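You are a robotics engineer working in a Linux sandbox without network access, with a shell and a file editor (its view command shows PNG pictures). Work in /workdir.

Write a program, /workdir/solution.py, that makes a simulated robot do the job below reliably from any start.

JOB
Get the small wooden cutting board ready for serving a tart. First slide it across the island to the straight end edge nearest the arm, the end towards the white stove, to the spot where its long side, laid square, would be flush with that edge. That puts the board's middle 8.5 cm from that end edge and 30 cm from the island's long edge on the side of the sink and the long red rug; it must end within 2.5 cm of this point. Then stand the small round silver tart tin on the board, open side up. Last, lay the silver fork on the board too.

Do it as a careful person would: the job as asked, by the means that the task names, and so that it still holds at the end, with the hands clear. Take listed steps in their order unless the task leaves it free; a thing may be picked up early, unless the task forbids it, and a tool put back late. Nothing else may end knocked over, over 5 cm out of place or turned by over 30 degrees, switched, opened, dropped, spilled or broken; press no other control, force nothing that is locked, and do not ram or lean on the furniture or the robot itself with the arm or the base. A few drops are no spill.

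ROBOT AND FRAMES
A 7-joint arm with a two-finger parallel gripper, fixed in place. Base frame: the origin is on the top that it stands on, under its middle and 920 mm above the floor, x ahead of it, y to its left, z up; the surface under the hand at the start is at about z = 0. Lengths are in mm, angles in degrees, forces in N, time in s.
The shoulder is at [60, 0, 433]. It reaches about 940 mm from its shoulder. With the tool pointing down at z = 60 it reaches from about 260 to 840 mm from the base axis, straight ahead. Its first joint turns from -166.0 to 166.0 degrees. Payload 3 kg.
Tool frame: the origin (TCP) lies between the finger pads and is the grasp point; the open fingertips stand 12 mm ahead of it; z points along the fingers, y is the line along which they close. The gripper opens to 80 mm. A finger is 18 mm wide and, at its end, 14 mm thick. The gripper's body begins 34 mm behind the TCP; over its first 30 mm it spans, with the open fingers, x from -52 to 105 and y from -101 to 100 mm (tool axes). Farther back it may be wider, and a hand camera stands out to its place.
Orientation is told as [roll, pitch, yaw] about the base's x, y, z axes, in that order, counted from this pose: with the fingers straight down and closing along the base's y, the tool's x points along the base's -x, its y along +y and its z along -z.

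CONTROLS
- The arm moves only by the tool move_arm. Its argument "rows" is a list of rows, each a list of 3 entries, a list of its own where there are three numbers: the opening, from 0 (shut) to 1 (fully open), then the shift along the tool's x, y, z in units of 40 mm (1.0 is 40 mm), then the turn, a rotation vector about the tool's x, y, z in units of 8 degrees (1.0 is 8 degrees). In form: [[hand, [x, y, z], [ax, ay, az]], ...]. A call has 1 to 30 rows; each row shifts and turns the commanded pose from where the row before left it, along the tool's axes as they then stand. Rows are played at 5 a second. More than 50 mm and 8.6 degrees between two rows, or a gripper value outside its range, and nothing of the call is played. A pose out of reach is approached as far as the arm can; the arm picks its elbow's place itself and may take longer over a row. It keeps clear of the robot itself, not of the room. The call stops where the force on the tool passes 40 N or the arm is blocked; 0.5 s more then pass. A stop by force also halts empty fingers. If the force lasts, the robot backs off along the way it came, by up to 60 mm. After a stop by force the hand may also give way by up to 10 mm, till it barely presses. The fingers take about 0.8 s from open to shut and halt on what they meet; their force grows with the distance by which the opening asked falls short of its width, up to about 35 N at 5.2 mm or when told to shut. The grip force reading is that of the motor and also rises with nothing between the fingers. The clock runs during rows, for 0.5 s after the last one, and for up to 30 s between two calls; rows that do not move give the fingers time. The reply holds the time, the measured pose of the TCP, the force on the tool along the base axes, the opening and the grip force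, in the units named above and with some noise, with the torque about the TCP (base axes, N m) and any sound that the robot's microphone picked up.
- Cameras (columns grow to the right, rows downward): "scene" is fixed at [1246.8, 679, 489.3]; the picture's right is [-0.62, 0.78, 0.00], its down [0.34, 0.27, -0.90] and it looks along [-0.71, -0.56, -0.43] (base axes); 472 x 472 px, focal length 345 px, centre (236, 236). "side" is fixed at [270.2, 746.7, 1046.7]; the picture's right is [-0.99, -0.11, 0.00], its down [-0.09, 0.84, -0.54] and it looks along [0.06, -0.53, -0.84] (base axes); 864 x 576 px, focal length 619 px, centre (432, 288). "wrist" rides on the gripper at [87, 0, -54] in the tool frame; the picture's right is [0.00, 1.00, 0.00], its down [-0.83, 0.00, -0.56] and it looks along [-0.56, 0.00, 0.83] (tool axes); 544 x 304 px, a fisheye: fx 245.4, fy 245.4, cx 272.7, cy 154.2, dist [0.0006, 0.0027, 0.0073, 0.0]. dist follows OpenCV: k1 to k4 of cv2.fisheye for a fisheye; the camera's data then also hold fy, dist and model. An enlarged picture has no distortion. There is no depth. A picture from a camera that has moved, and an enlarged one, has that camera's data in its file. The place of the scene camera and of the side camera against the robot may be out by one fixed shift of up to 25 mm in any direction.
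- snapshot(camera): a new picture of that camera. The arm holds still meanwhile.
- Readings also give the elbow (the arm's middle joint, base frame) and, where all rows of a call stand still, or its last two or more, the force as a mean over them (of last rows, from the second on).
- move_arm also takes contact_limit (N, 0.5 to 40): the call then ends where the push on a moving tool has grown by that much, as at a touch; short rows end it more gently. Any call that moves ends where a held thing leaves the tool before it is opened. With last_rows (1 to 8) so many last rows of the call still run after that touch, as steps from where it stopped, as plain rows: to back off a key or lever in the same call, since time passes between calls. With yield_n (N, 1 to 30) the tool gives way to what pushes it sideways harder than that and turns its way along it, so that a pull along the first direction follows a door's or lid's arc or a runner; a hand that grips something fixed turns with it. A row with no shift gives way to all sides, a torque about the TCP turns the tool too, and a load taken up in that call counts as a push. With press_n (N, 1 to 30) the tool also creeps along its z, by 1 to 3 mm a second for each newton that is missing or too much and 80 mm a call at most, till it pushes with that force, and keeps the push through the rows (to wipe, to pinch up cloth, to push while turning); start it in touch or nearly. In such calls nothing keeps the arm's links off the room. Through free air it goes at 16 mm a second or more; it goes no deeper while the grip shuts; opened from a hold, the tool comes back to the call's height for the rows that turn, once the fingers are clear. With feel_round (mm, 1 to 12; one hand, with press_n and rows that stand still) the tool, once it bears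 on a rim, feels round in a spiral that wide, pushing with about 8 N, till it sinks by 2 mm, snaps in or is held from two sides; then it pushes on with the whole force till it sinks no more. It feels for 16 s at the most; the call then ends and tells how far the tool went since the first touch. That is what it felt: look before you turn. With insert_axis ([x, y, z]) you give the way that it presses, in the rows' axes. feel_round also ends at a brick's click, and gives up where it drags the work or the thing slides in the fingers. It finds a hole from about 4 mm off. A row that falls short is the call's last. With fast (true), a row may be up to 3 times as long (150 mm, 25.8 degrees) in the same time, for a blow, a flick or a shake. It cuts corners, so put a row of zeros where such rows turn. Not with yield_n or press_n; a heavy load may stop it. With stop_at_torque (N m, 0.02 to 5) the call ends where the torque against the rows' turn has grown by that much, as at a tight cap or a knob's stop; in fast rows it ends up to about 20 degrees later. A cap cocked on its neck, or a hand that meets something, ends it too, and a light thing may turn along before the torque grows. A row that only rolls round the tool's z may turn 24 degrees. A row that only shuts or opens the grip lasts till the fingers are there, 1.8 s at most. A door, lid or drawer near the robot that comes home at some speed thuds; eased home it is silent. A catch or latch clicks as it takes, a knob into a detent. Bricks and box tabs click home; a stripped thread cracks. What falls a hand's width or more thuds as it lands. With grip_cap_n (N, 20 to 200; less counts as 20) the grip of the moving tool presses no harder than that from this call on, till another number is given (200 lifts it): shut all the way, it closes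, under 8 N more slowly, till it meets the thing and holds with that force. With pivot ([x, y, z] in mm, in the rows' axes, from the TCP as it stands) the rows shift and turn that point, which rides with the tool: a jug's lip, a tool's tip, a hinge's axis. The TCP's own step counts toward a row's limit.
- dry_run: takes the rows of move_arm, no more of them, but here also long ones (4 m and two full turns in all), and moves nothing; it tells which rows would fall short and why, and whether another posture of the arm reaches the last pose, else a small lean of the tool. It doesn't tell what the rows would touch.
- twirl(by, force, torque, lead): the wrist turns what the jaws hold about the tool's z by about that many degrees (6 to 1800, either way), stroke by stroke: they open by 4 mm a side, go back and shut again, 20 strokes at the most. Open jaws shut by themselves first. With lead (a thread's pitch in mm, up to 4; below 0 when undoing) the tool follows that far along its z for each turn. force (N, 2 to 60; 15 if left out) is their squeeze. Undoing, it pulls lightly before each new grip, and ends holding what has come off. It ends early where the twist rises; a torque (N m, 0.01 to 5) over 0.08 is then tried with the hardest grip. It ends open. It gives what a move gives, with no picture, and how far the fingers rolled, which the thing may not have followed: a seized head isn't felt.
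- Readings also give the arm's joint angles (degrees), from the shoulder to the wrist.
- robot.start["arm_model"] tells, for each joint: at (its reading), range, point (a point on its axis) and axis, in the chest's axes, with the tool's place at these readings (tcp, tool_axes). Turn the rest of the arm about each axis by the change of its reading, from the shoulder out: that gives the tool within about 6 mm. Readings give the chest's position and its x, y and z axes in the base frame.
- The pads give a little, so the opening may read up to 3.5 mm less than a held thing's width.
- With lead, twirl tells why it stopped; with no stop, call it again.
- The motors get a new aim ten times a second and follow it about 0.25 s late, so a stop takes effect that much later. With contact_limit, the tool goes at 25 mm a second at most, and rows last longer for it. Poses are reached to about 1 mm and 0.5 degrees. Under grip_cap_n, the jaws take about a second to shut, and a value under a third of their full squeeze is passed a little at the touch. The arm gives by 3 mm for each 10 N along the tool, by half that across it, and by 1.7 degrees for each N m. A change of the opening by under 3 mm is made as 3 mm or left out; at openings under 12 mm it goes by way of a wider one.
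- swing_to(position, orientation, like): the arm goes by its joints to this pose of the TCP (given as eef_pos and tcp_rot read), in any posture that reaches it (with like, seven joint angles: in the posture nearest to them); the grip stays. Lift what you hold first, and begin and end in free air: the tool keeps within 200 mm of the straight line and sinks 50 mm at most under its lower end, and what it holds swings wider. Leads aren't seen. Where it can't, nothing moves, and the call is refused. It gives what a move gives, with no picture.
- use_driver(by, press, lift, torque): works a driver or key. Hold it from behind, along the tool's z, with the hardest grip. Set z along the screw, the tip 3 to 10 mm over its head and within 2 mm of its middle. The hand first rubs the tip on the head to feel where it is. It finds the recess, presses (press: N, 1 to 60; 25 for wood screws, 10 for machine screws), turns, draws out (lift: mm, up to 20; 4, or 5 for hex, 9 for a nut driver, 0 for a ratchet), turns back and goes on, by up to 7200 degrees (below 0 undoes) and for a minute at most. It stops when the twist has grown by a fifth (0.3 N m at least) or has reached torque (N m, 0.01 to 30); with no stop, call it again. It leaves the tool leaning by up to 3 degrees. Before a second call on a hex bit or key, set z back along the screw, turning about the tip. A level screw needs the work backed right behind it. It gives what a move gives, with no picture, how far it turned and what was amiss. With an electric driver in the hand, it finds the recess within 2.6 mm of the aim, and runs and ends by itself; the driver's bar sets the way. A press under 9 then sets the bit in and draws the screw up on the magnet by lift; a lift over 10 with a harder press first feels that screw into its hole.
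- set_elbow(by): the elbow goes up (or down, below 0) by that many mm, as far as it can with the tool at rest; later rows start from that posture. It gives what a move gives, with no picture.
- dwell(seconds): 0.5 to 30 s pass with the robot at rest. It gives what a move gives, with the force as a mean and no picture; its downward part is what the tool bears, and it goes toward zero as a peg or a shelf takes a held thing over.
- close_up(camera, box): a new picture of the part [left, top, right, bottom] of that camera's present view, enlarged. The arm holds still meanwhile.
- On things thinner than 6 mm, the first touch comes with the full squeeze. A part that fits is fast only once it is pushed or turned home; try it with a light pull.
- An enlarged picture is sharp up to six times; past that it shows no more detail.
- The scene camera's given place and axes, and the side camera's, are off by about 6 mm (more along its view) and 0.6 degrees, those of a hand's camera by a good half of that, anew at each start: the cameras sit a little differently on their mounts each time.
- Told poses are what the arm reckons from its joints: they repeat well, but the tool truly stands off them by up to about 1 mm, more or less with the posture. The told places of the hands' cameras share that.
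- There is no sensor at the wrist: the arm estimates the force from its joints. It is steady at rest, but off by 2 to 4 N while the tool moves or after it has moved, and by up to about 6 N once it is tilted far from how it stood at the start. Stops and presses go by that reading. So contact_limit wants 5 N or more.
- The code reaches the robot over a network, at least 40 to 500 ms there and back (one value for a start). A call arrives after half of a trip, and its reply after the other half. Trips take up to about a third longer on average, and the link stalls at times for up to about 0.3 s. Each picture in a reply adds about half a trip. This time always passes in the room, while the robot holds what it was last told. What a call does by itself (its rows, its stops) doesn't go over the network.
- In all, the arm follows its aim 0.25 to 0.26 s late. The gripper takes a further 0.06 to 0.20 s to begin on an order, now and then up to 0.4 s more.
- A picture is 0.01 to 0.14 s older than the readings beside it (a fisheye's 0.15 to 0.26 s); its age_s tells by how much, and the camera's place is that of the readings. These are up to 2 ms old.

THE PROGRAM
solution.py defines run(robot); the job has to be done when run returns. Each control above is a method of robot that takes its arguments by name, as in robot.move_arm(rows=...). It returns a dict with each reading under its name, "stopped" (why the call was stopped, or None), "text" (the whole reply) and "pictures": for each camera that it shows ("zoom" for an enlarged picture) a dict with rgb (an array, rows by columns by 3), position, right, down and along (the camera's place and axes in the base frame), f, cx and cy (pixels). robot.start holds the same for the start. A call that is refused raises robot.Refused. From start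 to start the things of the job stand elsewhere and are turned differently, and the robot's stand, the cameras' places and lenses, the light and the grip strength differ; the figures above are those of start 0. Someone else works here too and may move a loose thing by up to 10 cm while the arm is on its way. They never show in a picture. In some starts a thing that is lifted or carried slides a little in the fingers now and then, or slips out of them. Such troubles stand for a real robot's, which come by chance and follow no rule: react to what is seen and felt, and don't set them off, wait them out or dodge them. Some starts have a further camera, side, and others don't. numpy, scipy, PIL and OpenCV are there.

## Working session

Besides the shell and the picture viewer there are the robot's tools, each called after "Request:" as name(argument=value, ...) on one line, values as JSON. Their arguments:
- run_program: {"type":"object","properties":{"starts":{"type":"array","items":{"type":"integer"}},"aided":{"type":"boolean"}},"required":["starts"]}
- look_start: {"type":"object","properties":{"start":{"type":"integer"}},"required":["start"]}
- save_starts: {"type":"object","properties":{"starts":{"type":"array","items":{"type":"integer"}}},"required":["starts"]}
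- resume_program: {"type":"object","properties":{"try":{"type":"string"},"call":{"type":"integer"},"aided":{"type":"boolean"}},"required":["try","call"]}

Start 0 reads:
t: 0.0
eef_pos: [533.3, -170.6, 212.3]
tcp_rot: [0.0, 0.0, 0.0]
wrist_force: [0.0, 0.0, 0.0]
torque: [0.0, 0.0, 0.0]
finger_gap: 80.1
gripper_force: 0.0
joint angles: [-18.8, 14.7, -1.0, 136.9, 0.5, 28.4, -20.2]
elbow: [211.0, -53.0, 718.1]
chest position: [0.1, 0.1, 433.1]
chest axes: [[1.0, 0.0004, 0.0], [-0.0004, 1.0, 0.0], [0.0, 0.0, 1.0]]
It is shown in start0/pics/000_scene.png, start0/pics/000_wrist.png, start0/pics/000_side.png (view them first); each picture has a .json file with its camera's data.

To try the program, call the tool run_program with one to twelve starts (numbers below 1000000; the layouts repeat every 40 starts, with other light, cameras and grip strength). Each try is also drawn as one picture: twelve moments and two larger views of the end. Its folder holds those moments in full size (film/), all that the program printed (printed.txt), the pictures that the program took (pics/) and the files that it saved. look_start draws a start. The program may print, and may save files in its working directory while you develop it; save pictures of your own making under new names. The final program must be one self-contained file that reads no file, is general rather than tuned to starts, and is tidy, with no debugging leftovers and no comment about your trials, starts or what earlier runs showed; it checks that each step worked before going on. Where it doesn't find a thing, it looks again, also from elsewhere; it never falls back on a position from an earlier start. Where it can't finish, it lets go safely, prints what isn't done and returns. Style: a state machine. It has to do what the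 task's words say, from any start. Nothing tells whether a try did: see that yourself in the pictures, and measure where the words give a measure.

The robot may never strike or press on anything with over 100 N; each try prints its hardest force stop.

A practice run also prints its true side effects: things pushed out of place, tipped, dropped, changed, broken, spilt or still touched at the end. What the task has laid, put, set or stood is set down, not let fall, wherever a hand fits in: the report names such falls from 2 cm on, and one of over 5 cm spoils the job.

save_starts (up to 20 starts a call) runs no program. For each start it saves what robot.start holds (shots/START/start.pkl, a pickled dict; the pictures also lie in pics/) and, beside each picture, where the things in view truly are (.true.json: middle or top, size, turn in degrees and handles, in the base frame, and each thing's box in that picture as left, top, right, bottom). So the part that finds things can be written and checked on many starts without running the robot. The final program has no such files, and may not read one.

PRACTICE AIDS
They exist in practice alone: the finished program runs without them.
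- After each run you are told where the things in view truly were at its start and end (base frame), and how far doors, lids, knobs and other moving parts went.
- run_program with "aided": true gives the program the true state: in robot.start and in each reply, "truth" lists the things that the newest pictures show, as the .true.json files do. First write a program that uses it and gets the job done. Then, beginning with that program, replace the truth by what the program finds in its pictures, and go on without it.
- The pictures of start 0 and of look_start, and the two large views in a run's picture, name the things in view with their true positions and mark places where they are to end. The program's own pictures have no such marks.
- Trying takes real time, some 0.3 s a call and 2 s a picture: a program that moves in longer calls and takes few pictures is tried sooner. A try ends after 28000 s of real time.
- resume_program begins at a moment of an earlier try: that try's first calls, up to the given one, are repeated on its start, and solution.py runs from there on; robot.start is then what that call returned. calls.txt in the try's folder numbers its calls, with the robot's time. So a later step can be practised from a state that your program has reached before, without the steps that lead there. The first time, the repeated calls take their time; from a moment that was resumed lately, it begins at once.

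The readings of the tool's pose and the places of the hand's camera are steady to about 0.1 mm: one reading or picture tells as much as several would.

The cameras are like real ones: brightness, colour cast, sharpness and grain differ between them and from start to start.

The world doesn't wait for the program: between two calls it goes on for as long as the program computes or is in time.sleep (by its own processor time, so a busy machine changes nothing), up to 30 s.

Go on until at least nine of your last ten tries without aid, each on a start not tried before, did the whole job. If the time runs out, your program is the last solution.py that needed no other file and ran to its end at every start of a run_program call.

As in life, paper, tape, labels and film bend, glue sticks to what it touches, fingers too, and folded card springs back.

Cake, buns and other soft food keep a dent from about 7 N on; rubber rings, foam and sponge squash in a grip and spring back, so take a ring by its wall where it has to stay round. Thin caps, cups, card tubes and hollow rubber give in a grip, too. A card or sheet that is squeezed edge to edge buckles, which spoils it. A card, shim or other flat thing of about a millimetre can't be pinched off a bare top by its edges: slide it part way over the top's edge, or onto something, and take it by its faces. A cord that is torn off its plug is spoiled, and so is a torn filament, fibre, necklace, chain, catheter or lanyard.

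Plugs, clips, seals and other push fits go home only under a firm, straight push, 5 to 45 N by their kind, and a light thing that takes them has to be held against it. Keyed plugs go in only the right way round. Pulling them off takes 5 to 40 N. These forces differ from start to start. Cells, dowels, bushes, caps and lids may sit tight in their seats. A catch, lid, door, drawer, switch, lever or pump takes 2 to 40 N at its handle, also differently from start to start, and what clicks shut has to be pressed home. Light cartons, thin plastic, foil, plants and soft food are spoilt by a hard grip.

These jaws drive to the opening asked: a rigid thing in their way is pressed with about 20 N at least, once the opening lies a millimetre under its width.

```bash
cd /workdir; ls -laR . | head -50; cat start0/pics/*.json; python3 -c "import cv2, scipy, numpy; print(cv2.__version__, scipy.__version__, numpy.__version__)"; nproc; free -g; pip list 2>/dev/null
```

```text
.:
total 16
drwxr-xr-x  4 agent agent 4096 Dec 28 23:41 .
drwxr-xr-x 22 root  root  4096 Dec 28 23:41 ..
drwxr-xr-x  2 agent agent 4096 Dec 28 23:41 pics
drwxr-xr-x  3 agent agent 4096 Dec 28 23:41 start0

./pics:
total 8
drwxr-xr-x 2 agent agent 4096 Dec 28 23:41 .
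drwxr-xr-x 4 agent agent 4096 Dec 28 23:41 ..

./start0:
total 12
drwxr-xr-x 3 agent agent 4096 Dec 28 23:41 .
drwxr-xr-x 4 agent agent 4096 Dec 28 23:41 ..
drwxr-xr-x 2 agent agent 4096 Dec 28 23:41 pics

./start0/pics:
total 1492
drwxr-xr-x 2 agent agent   4096 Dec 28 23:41 .
drwxr-xr-x 3 agent agent   4096 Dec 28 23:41 ..
-rw-r--r-- 1 agent agent    194 Jan  1  1970 000_scene.json
-rw-r--r-- 1 agent agent 415267 Jan  1  1970 000_scene.png
-rw-r--r-- 1 agent agent    195 Jan  1  1970 000_side.json
-rw-r--r-- 1 agent agent 827778 Jan  1  1970 000_side.png
-rw-r--r-- 1 agent agent    261 Jan  1  1970 000_wrist.json
-rw-r--r-- 1 agent agent 256870 Jan  1  1970 000_wrist.png
{"position": [1246.8, 679.0, 489.3], "right": [-0.6212, 0.7837, 0.0], "down": [0.3381, 0.268, -0.9021], "along": [-0.707, -0.5604, -0.4315], "f": 344.7, "cx": 236.0, "cy": 236.0, "age_s": 0.056}{"position": [270.2, 746.7, 1046.7], "right": [-0.9938, -0.1111, 0.0], "down": [-0.0938, 0.8388, -0.5363], "along": [0.0596, -0.533, -0.844], "f": 618.9, "cx": 432.0, "cy": 288.0, "age_s": 0.026}{"position": [446.8, -170.5, 265.6], "right": [-0.0018, 1.0, 0.0013], "down": [0.8265, 0.0008, 0.563], "along": [0.563, 0.002, -0.8265], "f": 245.4, "cx": 272.7, "cy": 154.2, "fy": 245.4, "dist": [0.0006, 0.0027, 0.0073, 0.0], "model": "fisheye", "age_s": 0.25}4.12.0 1.16.1 2.3.5
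2
               total        used        free      shared  buff/cache   available
Mem:               3           0           3           0           0           3
Swap:              0           0           0
```

View /workdir/start0/pics/000_scene.png

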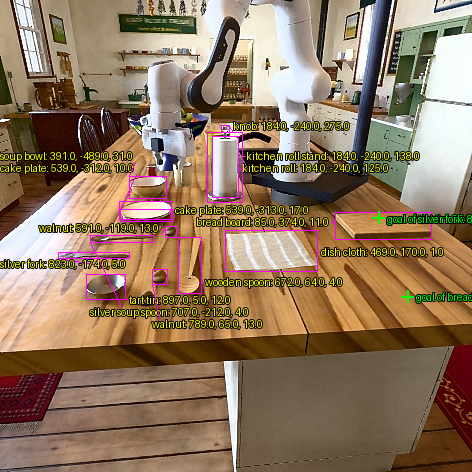

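View /workdir/start0/pics/000_wrist.png

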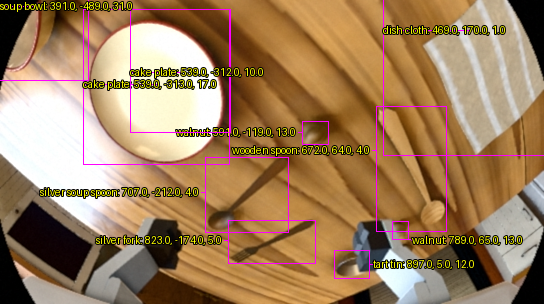

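View /workdir/start0/pics/000_side.png

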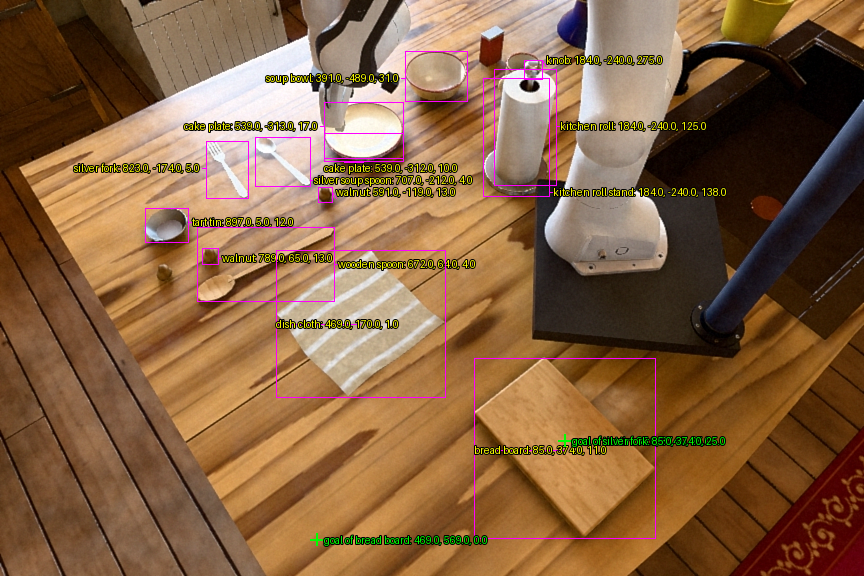

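Request:
save_starts(starts=[0,1,2,3,4,5,6,7,8,9,10,11,12,13,14,15,16,17,18,19])

```text
shots/0: start.pkl, pics/000_scene.true.json, pics/000_wrist.true.json, pics/000_side.true.json
shots/1: start.pkl, pics/000_scene.true.json, pics/000_wrist.true.json, pics/000_side.true.json
shots/2: start.pkl, pics/000_scene.true.json, pics/000_wrist.true.json, pics/000_side.true.json
shots/3: start.pkl, pics/000_scene.true.json, pics/000_wrist.true.json, pics/000_side.true.json
shots/4: start.pkl, pics/000_scene.true.json, pics/000_wrist.true.json, pics/000_side.true.json
shots/5: start.pkl, pics/000_scene.true.json, pics/000_wrist.true.json, pics/000_side.true.json
shots/6: start.pkl, pics/000_scene.true.json, pics/000_wrist.true.json, pics/000_side.true.json
shots/7: start.pkl, pics/000_scene.true.json, pics/000_wrist.true.json, pics/000_side.true.json
shots/8: start.pkl, pics/000_scene.true.json, pics/000_wrist.true.json, pics/000_side.true.json
shots/9: start.pkl, pics/000_scene.true.json, pics/000_wrist.true.json, pics/000_side.true.json
shots/10: start.pkl, pics/000_scene.true.json, pics/000_wrist.true.json, pics/000_side.true.json
shots/11: start.pkl, pics/000_scene.true.json, pics/000_wrist.true.json, pics/000_side.true.json
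shots/12: start.pkl, pics/000_scene.true.json, pics/000_wrist.true.json, pics/000_side.true.json
shots/13: start.pkl, pics/000_scene.true.json, pics/000_wrist.true.json, pics/000_side.true.json
shots/14: start.pkl, pics/000_scene.true.json, pics/000_wrist.true.json, pics/000_side.true.json
shots/15: start.pkl, pics/000_scene.true.json, pics/000_wrist.true.json, pics/000_side.true.json
shots/16: start.pkl, pics/000_scene.true.json, pics/000_wrist.true.json, pics/000_side.true.json
shots/17: start.pkl, pics/000_scene.true.json, pics/000_wrist.true.json, pics/000_side.true.json
shots/18: start.pkl, pics/000_scene.true.json, pics/000_wrist.true.json, pics/000_side.true.json
shots/19: start.pkl, pics/000_scene.true.json, pics/000_wrist.true.json, pics/000_side.true.json
```

Request:
look_start(start=1)

```text
t: 0.0
eef_pos: [269.5, 331.6, 203.0]
tcp_rot: [-0.1, 0.0, 0.1]
wrist_force: [0.0, 0.0, 0.0]
torque: [0.0, 0.0, 0.0]
finger_gap: 80.0
gripper_force: 0.0
joint angles: [56.8, 2.8, 0.9, 157.6, -0.2, 19.7, 57.8]
elbow: [113.0, 83.0, 745.0]
chest position: [-0.1, 0.1, 433.0]
chest axes: [[1.0, 0.0, 0.0], [0.0, 1.0, 0.0], [0.0, 0.0, 1.0]]
pictures: runs/002_start1/pics/000_scene.png, runs/002_start1/pics/000_wrist.png, runs/002_start1/pics/000_side.png
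```

```bash
cd /workdir; ls -R shots/0 runs; cat shots/0/pics/000_side.true.json; python3 -c "
import pickle
s=pickle.load(open('shots/0/start.pkl','rb'))
for k,v in s.items():
    if k!='pictures': print(k, v)
for k,v in s['pictures'].items(): print(k,{a:(b if a!='rgb' else b.shape) for a,b in v.items()})
"
```

```text
runs:
002_start1

runs/002_start1:
pics

runs/002_start1/pics:
000_scene.json
000_scene.png
000_side.json
000_side.png
000_wrist.json
000_wrist.png

shots/0:
pics
start.pkl

shots/0/pics:
000_scene.json
000_scene.png
000_scene.true.json
000_side.json
000_side.png
000_side.true.json
000_wrist.json
000_wrist.png
000_wrist.true.json
{"time_s": 0.0, "things": [{"name": "bread board", "centre": [85.0, 374.0, 11.0], "size": [260.0, 170.0, 22.0], "yaw": -45.0, "tilt": 0, "foot_top_z": [0.0, 22.0], "box": [474, 358, 655, 538]}, {"name": "island end", "top": [389.0, 92.0, 0.0], "size": [1040.0, 880.0], "yaw": -45.0}, {"name": "tart tin", "centre": [897.0, 5.0, 12.0], "size": [84.0, 84.0, 24.0], "yaw": 81.0, "tilt": 0, "foot_top_z": [0.0, 24.0], "box": [145, 208, 188, 242]}, {"name": "silver fork", "centre": [823.0, -174.0, 5.0], "size": [190.0, 24.0, 9.0], "yaw": -50.0, "tilt": 0, "foot_top_z": [0.0, 9.0], "box": [206, 141, 248, 198]}, {"name": "walnut", "centre": [591.0, -119.0, 13.0], "size": [38.0, 31.0, 30.0], "yaw": -58.0, "tilt": 17, "foot_top_z": [-7.0, 34.0], "box": [318, 187, 332, 202]}, {"name": "cake plate", "centre": [539.0, -313.0, 17.0], "size": [175.0, 177.0, 20.0], "yaw": -45.0, "tilt": 0, "foot_top_z": [7.0, 27.0], "box": [324, 102, 403, 158]}, {"name": "cake plate", "centre": [539.0, -312.0, 10.0], "size": [175.0, 177.0, 20.0], "yaw": -45.0, "tilt": 0, "foot_top_z": [0.0, 20.0], "box": [324, 133, 403, 161]}, {"name": "silver soup spoon", "centre":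 [707.0, -212.0, 4.0], "size": [190.0, 40.0, 7.0], "yaw": -40.0, "tilt": 0, "foot_top_z": [0.0, 7.0], "box": [255, 137, 310, 186]}, {"name": "wooden spoon", "centre": [672.0, 64.0, 4.0], "size": [300.0, 52.0, 8.0], "yaw": 40.0, "tilt": 0, "foot_top_z": [0.0, 8.0], "box": [197, 227, 334, 301]}, {"name": "knob", "centre": [184.0, -240.0, 275.0], "size": [31.0, 33.0, 25.0], "yaw": -45.0, "tilt": 0, "foot_top_z": [263.0, 288.0], "box": [524, 60, 542, 79]}, {"name": "kitchen roll", "centre": [184.0, -240.0, 125.0], "size": [99.0, 99.0, 225.0], "yaw": -45.0, "tilt": 0, "foot_top_z": [12.0, 237.0], "box": [494, 69, 556, 185]}, {"name": "soup bowl", "centre": [391.0, -489.0, 31.0], "size": [144.0, 146.0, 61.0], "yaw": -48.0, "tilt": 0, "foot_top_z": [0.0, 61.0], "box": [405, 51, 467, 101]}, {"name": "walnut", "centre": [789.0, 65.0, 13.0], "size": [38.0, 31.0, 30.0], "yaw": -52.0, "tilt": 17, "foot_top_z": [-7.0, 34.0], "box": [202, 248, 218, 264]}, {"name": "kitchen roll stand", "centre": [184.0, -240.0, 138.0], "size": [148.0, 148.0, 275.0], "yaw": -45.0, "tilt": 0, "foot_top_z": [0.0, 275.0], "box": [483, 78, 549, 196]}, {"name": "dish cloth", "centre": [469.0, 170.0, 1.0], "corners": [[627.0, 177.0, 1.0], [459.0, 330.0, 1.0], [304.0, 161.0, 1.0], [472.0, 8.0, 1.0]], "top_z": 3.0, "own_corners": [[304.0, 161.0, 1.0], [472.0, 8.0, 1.0], [627.0, 177.0, 1.0], [459.0, 330.0, 1.0]], "lies_open": 1.0, "box": [276, 250, 445, 397]}]}stopped None
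text t: 0.0
eef_pos: [533.3, -170.6, 212.3]
tcp_rot: [0.0, 0.0, 0.0]
wrist_force: [0.0, 0.0, 0.0]
torque: [0.0, 0.0, 0.0]
finger_gap: 80.1
gripper_force: 0.0
joint angles: [-18.8, 14.7, -1.0, 136.9, 0.5, 28.4, -20.2]
elbow: [211.0, -53.0, 718.1]
chest position: [0.1, 0.1, 433.1]
chest axes: [[1.0, 0.0004, 0.0], [-0.0004, 1.0, 0.0], [0.0, 0.0, 1.0]]
t 0.0
eef_pos [533.3, -170.6, 212.3]
tcp_rot [0.0, 0.0, 0.0]
wrist_force [0.0, 0.0, 0.0]
torque [0.0, 0.0, 0.0]
finger_gap 80.1
gripper_force 0.0
joint angles [-18.8, 14.7, -1.0, 136.9, 0.5, 28.4, -20.2]
elbow [211.0, -53.0, 718.1]
chest position [0.1, 0.1, 433.1]
chest axes [[1.0, 0.0004, 0.0], [-0.0004, 1.0, 0.0], [0.0, 0.0, 1.0]]
arm_model {'at': [-18.82, 14.66, -0.96, 136.93, 0.52, 28.4, -20.21], 'range': [[-164.0, 164.0], [-99.0, 99.0], [-164.0, 164.0], [6.0, 174.0], [-164.0, 164.0], [-33.0, 179.0], [-209.0, 119.0]], 'point': [[60.0, 0.0, 0.0], [60.0, 0.0, 0.0], [135.7, -25.8, 305.7], [210.8, -52.9, 284.9], [450.6, -140.3, -13.6], [450.6, -140.3, -13.6], [533.2, -170.7, -120.6]], 'axis': [[0.0, 0.0, 1.0], [0.3226, 0.9465, 0.0], [0.2396, -0.0817, 0.9674], [0.338, 0.9412, -0.0043], [0.4465, -0.1643, -0.8796], [0.3454, 0.9384, 0.0], [0.0002, 0.0, -1.0]], 'slides': [False, False, False, False, False, False, False], 'tcp': [533.2, -170.7, -220.6], 'tool_axes': [[-1.0, -0.0001, -0.0002], [-0.0001, 1.0, 0.0], [0.0002, 0.0, -1.0]]}
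scene {'position': array([1246.8,  679. ,  489.3]), 'right': array([-0.6212,  0.7837,  0.    ]), 'down': array([ 0.3381,  0.268 , -0.9021]), 'along': array([-0.707 , -0.5604, -0.4315]), 'f': 344.7, 'cx': 236.0, 'cy': 236.0, 'age_s': 0.056, 'rgb': (472, 472, 3)}
wrist {'position': array([ 446.8, -170.5,  265.6]), 'right': array([-0.0018,  1.    ,  0.0013]), 'down': array([8.265e-01, 8.000e-04, 5.630e-01]), 'along': array([ 0.563 ,  0.002 , -0.8265]), 'f': 245.4, 'cx': 272.7, 'cy': 154.2, 'fy': 245.4, 'dist': array([0.0006, 0.0027, 0.0073, 0.    ]), 'model': 'fisheye', 'age_s': 0.25, 'rgb': (304, 544, 3)}
side {'position': array([ 270.2,  746.7, 1046.7]), 'right': array([-0.9938, -0.1111,  0.    ]), 'down': array([-0.0938,  0.8388, -0.5363]), 'along': array([ 0.0596, -0.533 , -0.844 ]), 'f': 618.9, 'cx': 432.0, 'cy': 288.0, 'age_s': 0.026, 'rgb': (576, 864, 3)}
```

View /workdir/runs/002_start1/pics/000_side.png

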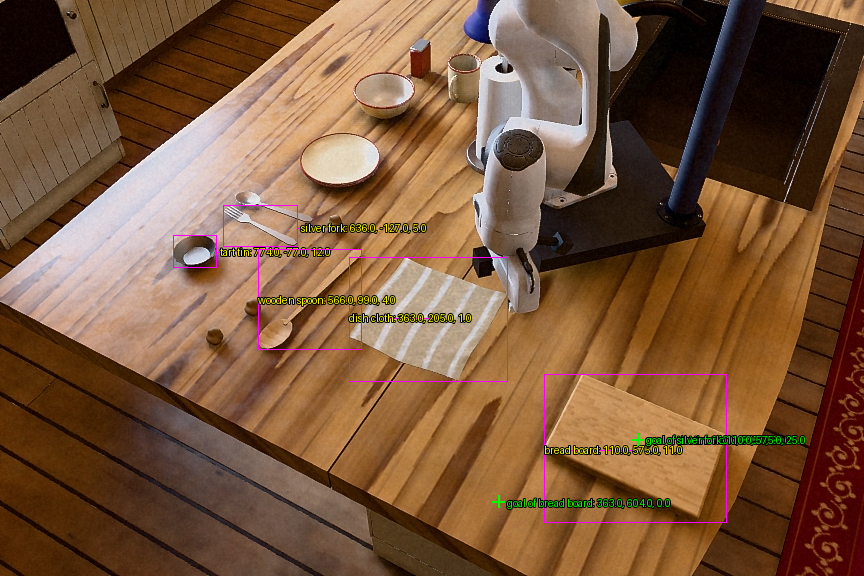

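View /workdir/runs/002_start1/pics/000_scene.png

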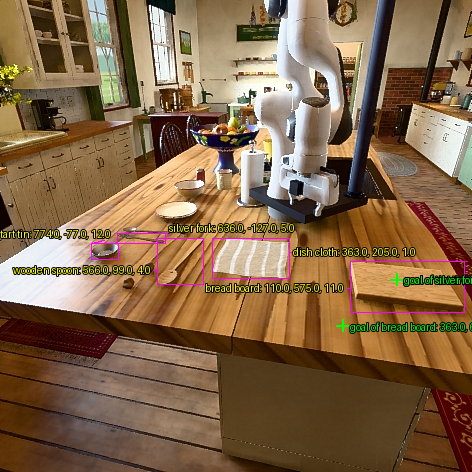

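```bash
cd /workdir; mkdir -p dev; cat > dev/tab.py <<'E'
import pickle,json,glob,sys,numpy as np
def truth(s):
    T={}
    for f in sorted(glob.glob(f'/workdir/shots/{s}/pics/*.true.json')):
        for t in json.load(open(f))['things']:
            T.setdefault((t['name'],str(t.get('centre',t.get('top')))),t)
    return list(T.values())
if __name__=='__main__':
  for s in map(int,sys.argv[1:]):
    st=pickle.load(open(f'shots/{s}/start.pkl','rb'))
    T=truth(s)
    g=lambda n:[t for t in T if t['name']==n]
    print(s,list(st['pictures']),st['eef_pos'],st['tcp_rot'])
    for n in ['island end','bread board','tart tin','silver fork','silver soup spoon','dish cloth','kitchen roll']:
        for t in g(n): print('    ',n,t.get('centre',t.get('top')),t.get('size'),t.get('yaw'), round(np.hypot(*t.get('centre',t.get('top'))[:2])))
    print('    ',sorted(set(t['name'] for t in T)))
E
python3 dev/tab.py $(seq 0 19)
python3 - <<'E'
import pickle,cv2,numpy as np
for cam,sc,n in [('side',0.5,4),('scene',0.8,5),('wrist',0.8,4)]:
    ims=[]
    for s in range(20):
        st=pickle.load(open(f'shots/{s}/start.pkl','rb'))
        im=st['pictures'][cam]['rgb'][:,:,::-1].copy()
        print(s,cam,im.shape,st['pictures'][cam]['position'],st['pictures'][cam]['f'])
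        sz={'side':(432,288),'scene':(378,378),'wrist':(435,243)}[cam]
        im=cv2.resize(im,sz,interpolation=cv2.INTER_AREA); cv2.putText(im,str(s),(5,25),0,0.9,(0,255,0),2); ims.append(im)
    cv2.imwrite(f'dev/m_{cam}.png',np.vstack([np.hstack(ims[i:i+n]) for i in range(0,20,n)]))
E
```

```text
0 ['scene', 'wrist', 'side'] [533.3, -170.6, 212.3] [0.0, 0.0, 0.0]
     island end [389.0, 92.0, 0.0] [1040.0, 880.0] -45.0 400
     bread board [85.0, 374.0, 11.0] [260.0, 170.0, 22.0] -45.0 384
     tart tin [897.0, 5.0, 12.0] [84.0, 84.0, 24.0] 81.0 897
     silver fork [823.0, -174.0, 5.0] [190.0, 24.0, 9.0] -50.0 841
     silver soup spoon [707.0, -212.0, 4.0] [190.0, 40.0, 7.0] -40.0 738
     dish cloth [469.0, 170.0, 1.0] None None 499
     kitchen roll [184.0, -240.0, 125.0] [99.0, 99.0, 225.0] -45.0 302
     ['bread board', 'cake plate', 'dish cloth', 'island end', 'kitchen roll', 'kitchen roll stand', 'knob', 'silver fork', 'silver soup spoon', 'soup bowl', 'tart tin', 'walnut', 'wooden spoon']
1 ['scene', 'wrist', 'side'] [269.5, 331.6, 203.0] [-0.1, 0.0, 0.1]
     island end [283.0, 127.0, 0.0] [1040.0, 880.0] -45.0 310
     bread board [110.0, 575.0, 11.0] [260.0, 170.0, 22.0] -45.0 585
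     tart tin [774.0, -77.0, 12.0] [84.0, 84.0, 24.0] 76.0 778
     silver fork [636.0, -127.0, 5.0] [190.0, 24.0, 9.0] -49.0 649
     dish cloth [363.0, 205.0, 1.0] None None 417
     ['bread board', 'dish cloth', 'island end', 'silver fork', 'tart tin', 'wooden spoon']
2 ['scene', 'wrist', 'side'] [466.5, -133.9, 261.3] [0.0, 0.0, 0.0]
     island end [318.0, 92.0, 0.0] [1040.0, 880.0] -45.0 331
     bread board [205.0, 413.0, 11.0] [260.0, 170.0, 22.0] -45.0 461
     tart tin [858.0, -95.0, 12.0] [84.0, 84.0, 24.0] -31.0 863
     silver fork [718.0, -147.0, 5.0] [190.0, 24.0, 9.0] -34.0 733
     silver soup spoon [636.0, -212.0, 4.0] [190.0, 40.0, 7.0] -40.0 670
     dish cloth [399.0, 170.0, 1.0] None None 434
     kitchen roll [113.0, -240.0, 125.0] [99.0, 99.0, 225.0] -45.0 265
     ['bread board', 'cake plate', 'dish cloth', 'island end', 'kitchen roll', 'kitchen roll stand', 'knob', 'silver fork', 'silver soup spoon', 'soup bowl', 'tart tin', 'walnut', 'wooden spoon']
3 ['scene', 'wrist', 'side'] [492.3, -242.5, 227.1] [0.0, 0.0, 0.0]
     island end [389.0, 92.0, 0.0] [1040.0, 880.0] -45.0 400
     bread board [151.0, 272.0, 11.0] [260.0, 170.0, 22.0] -45.0 311
     tart tin [854.0, -42.0, 12.0] [84.0, 84.0, 24.0] 17.0 855
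     silver fork [769.0, -145.0, 5.0] [190.0, 24.0, 9.0] -63.0 783
     silver soup spoon [707.0, -212.0, 4.0] [190.0, 40.0, 7.0] -40.0 738
     kitchen roll [184.0, -240.0, 125.0] [99.0, 99.0, 225.0] -45.0 302
     ['bread board', 'cake plate', 'island end', 'kitchen roll', 'kitchen roll stand', 'knob', 'silver fork', 'silver soup spoon', 'soup bowl', 'stoneware mug', 'tart tin', 'walnut', 'wooden spoon']
4 ['scene', 'wrist', 'side'] [449.9, 181.2, 245.4] [-0.1, 0.0, 0.2]
     island end [354.0, 127.0, 0.0] [1040.0, 880.0] -45.0 376
     bread board [44.0, 488.0, 11.0] [260.0, 170.0, 22.0] -45.0 490
     tart tin [783.0, -1.0, 12.0] [84.0, 84.0, 24.0] 129.0 783
     silver fork [827.0, -132.0, 5.0] [190.0, 24.0, 9.0] 43.0 837
     dish cloth [434.0, 205.0, 1.0] None None 480
     ['bread board', 'dish cloth', 'island end', 'silver fork', 'tart tin', 'walnut', 'wooden spoon']
5 ['scene', 'wrist', 'side'] [320.4, -364.5, 272.1] [0.0, 0.0, 0.0]
     island end [190.0, -110.0, 0.0] [1040.0, 880.0] -90.0 220
     bread board [269.0, 234.0, 11.0] [260.0, 170.0, 22.0] -90.0 357
     tart tin [590.0, -534.0, 12.0] [84.0, 84.0, 24.0] 152.0 796
     silver fork [287.0, -619.0, 5.0] [190.0, 24.0, 9.0] -90.0 682
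     silver soup spoon [200.0, -550.0, 4.0] [190.0, 40.0, 7.0] -85.0 585
     dish cloth [302.0, -112.0, 1.0] None None 322
     ['bread board', 'cake plate', 'dish cloth', 'island end', 'silver fork', 'silver soup spoon', 'tart tin', 'walnut', 'wooden spoon']
6 ['scene', 'wrist', 'side'] [511.2, 101.3, 301.6] [0.0, 0.0, 0.0]
     island end [354.0, 57.0, 0.0] [1040.0, 880.0] -45.0 359
     bread board [134.0, 432.0, 11.0] [260.0, 170.0, 22.0] -45.0 452
     tart tin [863.0, -82.0, 12.0] [84.0, 84.0, 24.0] -100.0 867
     silver fork [788.0, -170.0, 5.0] [190.0, 24.0, 9.0] 121.0 806
     dish cloth [434.0, 135.0, 1.0] None None 455
     ['bread board', 'dish cloth', 'island end', 'silver fork', 'tart tin', 'walnut', 'wooden spoon']
7 ['scene', 'wrist', 'side'] [323.4, 316.4, 292.5] [0.0, 0.0, 0.0]
     island end [354.0, 57.0, 0.0] [1040.0, 880.0] -45.0 359
     bread board [183.0, 528.0, 11.0] [260.0, 170.0, 22.0] -45.0 559
     tart tin [906.0, -67.0, 12.0] [84.0, 84.0, 24.0] 109.0 908
     silver fork [692.0, -169.0, 5.0] [190.0, 24.0, 9.0] -36.0 712
     dish cloth [434.0, 135.0, 1.0] None None 455
     ['bread board', 'dish cloth', 'island end', 'silver fork', 'tart tin']
8 ['scene', 'wrist', 'side'] [464.4, -134.7, 260.1] [0.0, 0.0, 0.1]
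     island end [283.0, 127.0, 0.0] [1040.0, 880.0] -45.0 310
     bread board [288.0, 639.0, 11.0] [260.0, 170.0, 22.0] -45.0 701
     tart tin [870.0, -28.0, 12.0] [84.0, 84.0, 24.0] 58.0 870
     silver fork [682.0, -57.0, 5.0] [190.0, 24.0, 9.0] 168.0 684
     silver soup spoon [601.0, -177.0, 4.0] [190.0, 40.0, 7.0] -40.0 627
     dish cloth [363.0, 206.0, 1.0] None None 417
     kitchen roll [78.0, -205.0, 125.0] [99.0, 99.0, 225.0] -45.0 219
     ['bread board', 'cake plate', 'dish cloth', 'island end', 'kitchen roll', 'knob', 'silver fork', 'silver soup spoon', 'soup bowl', 'tart tin', 'walnut', 'wooden spoon']
9 ['scene', 'wrist', 'side'] [544.6, -129.9, 231.5] [0.0, -0.1, 0.1]
     island end [389.0, 92.0, 0.0] [1040.0, 880.0] -45.0 400
     bread board [314.0, 547.0, 11.0] [260.0, 170.0, 22.0] -45.0 631
     tart tin [917.0, 27.0, 12.0] [84.0, 84.0, 24.0] 168.0 917
     silver fork [799.0, -202.0, 5.0] [190.0, 24.0, 9.0] -38.0 824
     silver soup spoon [707.0, -212.0, 4.0] [190.0, 40.0, 7.0] -40.0 738
     dish cloth [469.0, 170.0, 1.0] None None 499
     kitchen roll [184.0, -240.0, 125.0] [99.0, 99.0, 225.0] -45.0 302
     ['bread board', 'cake plate', 'dish cloth', 'island end', 'kitchen roll', 'kitchen roll stand', 'knob', 'silver fork', 'silver soup spoon', 'soup bowl', 'tart tin', 'walnut', 'wooden spoon']
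10 ['scene', 'wrist', 'side'] [329.6, 299.9, 218.8] [0.0, 0.0, 0.0]
     island end [354.0, 127.0, 0.0] [1040.0, 880.0] -45.0 376
     bread board [376.0, 571.0, 11.0] [260.0, 170.0, 22.0] -45.0 684
     tart tin [810.0, -83.0, 12.0] [84.0, 84.0, 24.0] -144.0 814
     silver fork [707.0, -127.0, 5.0] [190.0, 24.0, 9.0] -49.0 718
     dish cloth [434.0, 205.0, 1.0] None None 480
     ['bread board', 'dish cloth', 'island end', 'silver fork', 'tart tin', 'wooden spoon']
11 ['scene', 'wrist', 'side'] [469.4, -193.0, 205.7] [0.0, 0.1, -0.1]
     island end [389.0, 92.0, 0.0] [1040.0, 880.0] -45.0 400
     bread board [273.0, 609.0, 11.0] [260.0, 170.0, 22.0] -45.0 667
     tart tin [842.0, -118.0, 12.0] [84.0, 84.0, 24.0] 151.0 850
     silver fork [747.0, -147.0, 5.0] [190.0, 24.0, 9.0] 136.0 761
     silver soup spoon [707.0, -212.0, 4.0] [190.0, 40.0, 7.0] -40.0 738
     dish cloth [469.0, 170.0, 1.0] None None 499
     kitchen roll [184.0, -240.0, 125.0] [99.0, 99.0, 225.0] -45.0 302
     ['bread board', 'cake plate', 'dish cloth', 'island end', 'kitchen roll', 'kitchen roll stand', 'knob', 'silver fork', 'silver soup spoon', 'soup bowl', 'stoneware mug', 'tart tin', 'walnut', 'wooden spoon']
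12 ['scene', 'wrist', 'side'] [162.9, 421.8, 200.3] [0.0, 0.0, 0.1]
     island end [354.0, 127.0, 0.0] [1040.0, 880.0] -45.0 376
     bread board [291.0, 576.0, 11.0] [260.0, 170.0, 22.0] -45.0 645
     tart tin [873.0, 63.0, 12.0] [84.0, 84.0, 24.0] -45.0 875
     silver fork [871.0, -79.0, 5.0] [190.0, 24.0, 9.0] -30.0 875
     dish cloth [434.0, 205.0, 1.0] None None 480
     ['bread board', 'dish cloth', 'island end', 'silver fork', 'tart tin']
13 ['scene', 'wrist', 'side'] [527.8, 149.4, 278.8] [0.0, 0.0, 0.1]
     island end [318.0, 92.0, 0.0] [1040.0, 880.0] -45.0 331
     bread board [114.0, 496.0, 11.0] [260.0, 170.0, 22.0] -45.0 509
     tart tin [870.0, -14.0, 12.0] [84.0, 84.0, 24.0] -116.0 870
     silver fork [672.0, -162.0, 5.0] [190.0, 24.0, 9.0] -49.0 691
     dish cloth [399.0, 170.0, 1.0] None None 434
     ['bread board', 'dish cloth', 'island end', 'silver fork', 'tart tin', 'walnut', 'wooden spoon']
14 ['scene', 'wrist', 'side'] [332.4, -353.5, 205.2] [0.0, 0.0, 0.0]
     island end [190.0, -110.0, 0.0] [1040.0, 880.0] -90.0 220
     bread board [397.0, 318.0, 11.0] [260.0, 170.0, 22.0] -90.0 509
     tart tin [608.0, -631.0, 12.0] [84.0, 84.0, 24.0] 20.0 876
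     silver fork [389.0, -593.0, 5.0] [190.0, 24.0, 9.0] -101.0 709
     silver soup spoon [200.0, -550.0, 4.0] [190.0, 40.0, 7.0] -85.0 585
     dish cloth [302.0, -112.0, 1.0] None None 322
     ['bread board', 'cake plate', 'dish cloth', 'island end', 'silver fork', 'silver soup spoon', 'tart tin', 'walnut', 'wooden spoon']
15 ['scene', 'wrist', 'side'] [337.2, 280.8, 250.6] [0.0, 0.0, 0.1]
     island end [283.0, 127.0, 0.0] [1040.0, 880.0] -45.0 310
     bread board [178.0, 501.0, 11.0] [260.0, 170.0, 22.0] -45.0 532
     tart tin [836.0, 21.0, 12.0] [84.0, 84.0, 24.0] -20.0 836
     silver fork [636.0, -127.0, 5.0] [190.0, 24.0, 9.0] -49.0 649
     dish cloth [363.0, 206.0, 1.0] None None 417
     ['bread board', 'dish cloth', 'island end', 'silver fork', 'tart tin', 'wooden spoon']
16 ['scene', 'wrist', 'side'] [391.3, -286.6, 249.9] [0.0, 0.0, -0.1]
     island end [190.0, -210.0, 0.0] [1040.0, 880.0] -90.0 283
     bread board [350.0, 177.0, 11.0] [260.0, 170.0, 22.0] -90.0 392
     tart tin [539.0, -662.0, 12.0] [84.0, 84.0, 24.0] -59.0 854
     silver fork [355.0, -594.0, 5.0] [190.0, 24.0, 9.0] 14.0 692
     dish cloth [302.0, -212.0, 1.0] None None 369
     ['bread board', 'dish cloth', 'island end', 'silver fork', 'tart tin', 'walnut', 'wooden spoon']
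17 ['scene', 'wrist', 'side'] [348.6, 337.6, 215.8] [0.1, -0.1, -0.2]
     island end [318.0, 92.0, 0.0] [1040.0, 880.0] -45.0 331
     bread board [186.0, 377.0, 11.0] [260.0, 170.0, 22.0] -45.0 420
     tart tin [888.0, 42.0, 12.0] [84.0, 84.0, 24.0] 102.0 889
     silver fork [662.0, -136.0, 5.0] [190.0, 24.0, 9.0] 136.0 676
     dish cloth [399.0, 170.0, 1.0] None None 434
     ['bread board', 'dish cloth', 'island end', 'silver fork', 'tart tin', 'wooden spoon']
18 ['scene', 'wrist', 'side'] [485.0, -8.2, 296.8] [0.0, 0.0, 0.0]
     island end [354.0, 127.0, 0.0] [1040.0, 880.0] -45.0 376
     bread board [239.0, 665.0, 11.0] [260.0, 170.0, 22.0] -45.0 707
     tart tin [897.0, 8.0, 12.0] [84.0, 84.0, 24.0] -158.0 897
     silver fork [729.0, -94.0, 5.0] [190.0, 24.0, 9.0] 130.0 735
     silver soup spoon [672.0, -177.0, 4.0] [190.0, 40.0, 7.0] -40.0 695
     dish cloth [434.0, 206.0, 1.0] None None 480
     kitchen roll [149.0, -205.0, 125.0] [99.0, 99.0, 225.0] -45.0 253
     ['bread board', 'cake plate', 'dish cloth', 'island end', 'kitchen roll', 'silver fork', 'silver soup spoon', 'tart tin', 'walnut', 'wooden spoon']
19 ['scene', 'wrist', 'side'] [200.2, 378.5, 234.9] [0.0, 0.0, 0.0]
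     island end [283.0, 57.0, 0.0] [1040.0, 880.0] -45.0 289
     bread board [359.0, 465.0, 11.0] [260.0, 170.0, 22.0] -45.0 587
     tart tin [880.0, -7.0, 12.0] [84.0, 84.0, 24.0] 71.0 880
     silver fork [735.0, -121.0, 5.0] [190.0, 24.0, 9.0] -140.0 745
     dish cloth [363.0, 135.0, 1.0] None None 387
     ['bread board', 'dish cloth', 'island end', 'silver fork', 'tart tin']
0 side (576, 864, 3) [ 270.2  746.7 1046.7] 618.9
1 side (576, 864, 3) [ 612.7 1129.9 1196.1] 791.3
2 side (576, 864, 3) [882.4 733.  844.6] 655.1
3 side (576, 864, 3) [-33.8 880.2 854. ] 711.4
4 side (576, 864, 3) [1263.5  267.3  809.4] 485.7
5 side (576, 864, 3) [ 740.5 -409.6 1072.8] 500.3
6 side (576, 864, 3) [-454.7  562.   820.5] 543.5
7 side (576, 864, 3) [ 825.6  653.4 1004.6] 605.2
8 side (576, 864, 3) [  14.9 1241.1 1038.8] 791.3
9 side (576, 864, 3) [1282.8  -83.7  826.8] 493.9
10 side (576, 864, 3) [1255.2  916.7  987.7] 791.3
11 side (576, 864, 3) [1130.5 -265.6  954.7] 494.3
12 side (576, 864, 3) [ 514.5 -927.4  695. ] 638.4
13 side (576, 864, 3) [-214.   977.8  711.8] 668.7
14 side (576, 864, 3) [ 959.4 -651.3  858.7] 496.0
15 side (576, 864, 3) [ 685.6  638.4 1072.5] 681.6
16 side (576, 864, 3) [1131.2 -128.5  748. ] 614.8
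17 side (576, 864, 3) [777.  943.1 700.3] 648.2
18 side (576, 864, 3) [-331.4  894.  1322. ] 686.9
19 side (576, 864, 3) [ 474.2 -937.1  777.7] 632.0
0 scene (472, 472, 3) [1246.8  679.   489.3] 344.7
1 scene (472, 472, 3) [885.5 964.2 572. ] 318.7
2 scene (472, 472, 3) [1370.2   36.4  539. ] 471.5
3 scene (472, 472, 3) [1181.4  758.8  531.9] 340.4
4 scene (472, 472, 3) [-397.3  992.7  555.3] 387.4
5 scene (472, 472, 3) [1141.9  268.8  439.4] 320.1
6 scene (472, 472, 3) [ 562.2 1068.7  557.4] 317.0
7 scene (472, 472, 3) [1061.4  893.8  384. ] 300.8
8 scene (472, 472, 3) [ 109.4 -971.6  591.6] 344.5
9 scene (472, 472, 3) [-373.9  861.4  316.6] 323.6
10 scene (472, 472, 3) [1382.3  391.   475.4] 389.0
11 scene (472, 472, 3) [1486.5   74.7  369.3] 449.8
12 scene (472, 472, 3) [935.8 956.7 483.2] 314.6
13 scene (472, 472, 3) [1214.7  692.   418.9] 347.2
14 scene (472, 472, 3) [1307.6   77.   359.7] 293.4
15 scene (472, 472, 3) [-524.9  907.3  429.1] 359.2
16 scene (472, 472, 3) [940.3 956.9 685.2] 450.8
17 scene (472, 472, 3) [-523.   847.3  422.2] 358.3
18 scene (472, 472, 3) [1354.8  304.4  630.2] 418.3
19 scene (472, 472, 3) [890.5 899.8 521.8] 339.5
0 wrist (304, 544, 3) [ 446.8 -170.5  265.6] 245.4
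1 wrist (304, 544, 3) [182.8 331.7 256.6] 245.4
2 wrist (304, 544, 3) [ 380.  -133.8  314.5] 245.4
3 wrist (304, 544, 3) [ 405.8 -242.6  280.3] 245.4
4 wrist (304, 544, 3) [363.2 181.3 298.7] 245.4
5 wrist (304, 544, 3) [ 233.8 -364.2  325.2] 245.4
6 wrist (304, 544, 3) [424.8 101.5 354.9] 245.4
7 wrist (304, 544, 3) [237.  316.3 345.8] 245.4
8 wrist (304, 544, 3) [ 379.5 -135.1  311.4] 245.4
9 wrist (304, 544, 3) [ 457.8 -130.1  284.7] 245.4
10 wrist (304, 544, 3) [243.4 300.1 272.1] 245.4
11 wrist (304, 544, 3) [ 382.8 -193.4  259. ] 245.4
12 wrist (304, 544, 3) [ 76.4 421.7 253.7] 245.4
13 wrist (304, 544, 3) [441.6 149.2 332.1] 245.4
14 wrist (304, 544, 3) [ 245.7 -353.7  258.6] 245.4
15 wrist (304, 544, 3) [250.3 280.7 303.9] 245.4
16 wrist (304, 544, 3) [ 304.9 -286.6  303.1] 245.4
17 wrist (304, 544, 3) [261.8 338.  268.9] 245.4
18 wrist (304, 544, 3) [398.7  -8.1 349.9] 245.4
19 wrist (304, 544, 3) [113.5 378.4 288.3] 245.4
```

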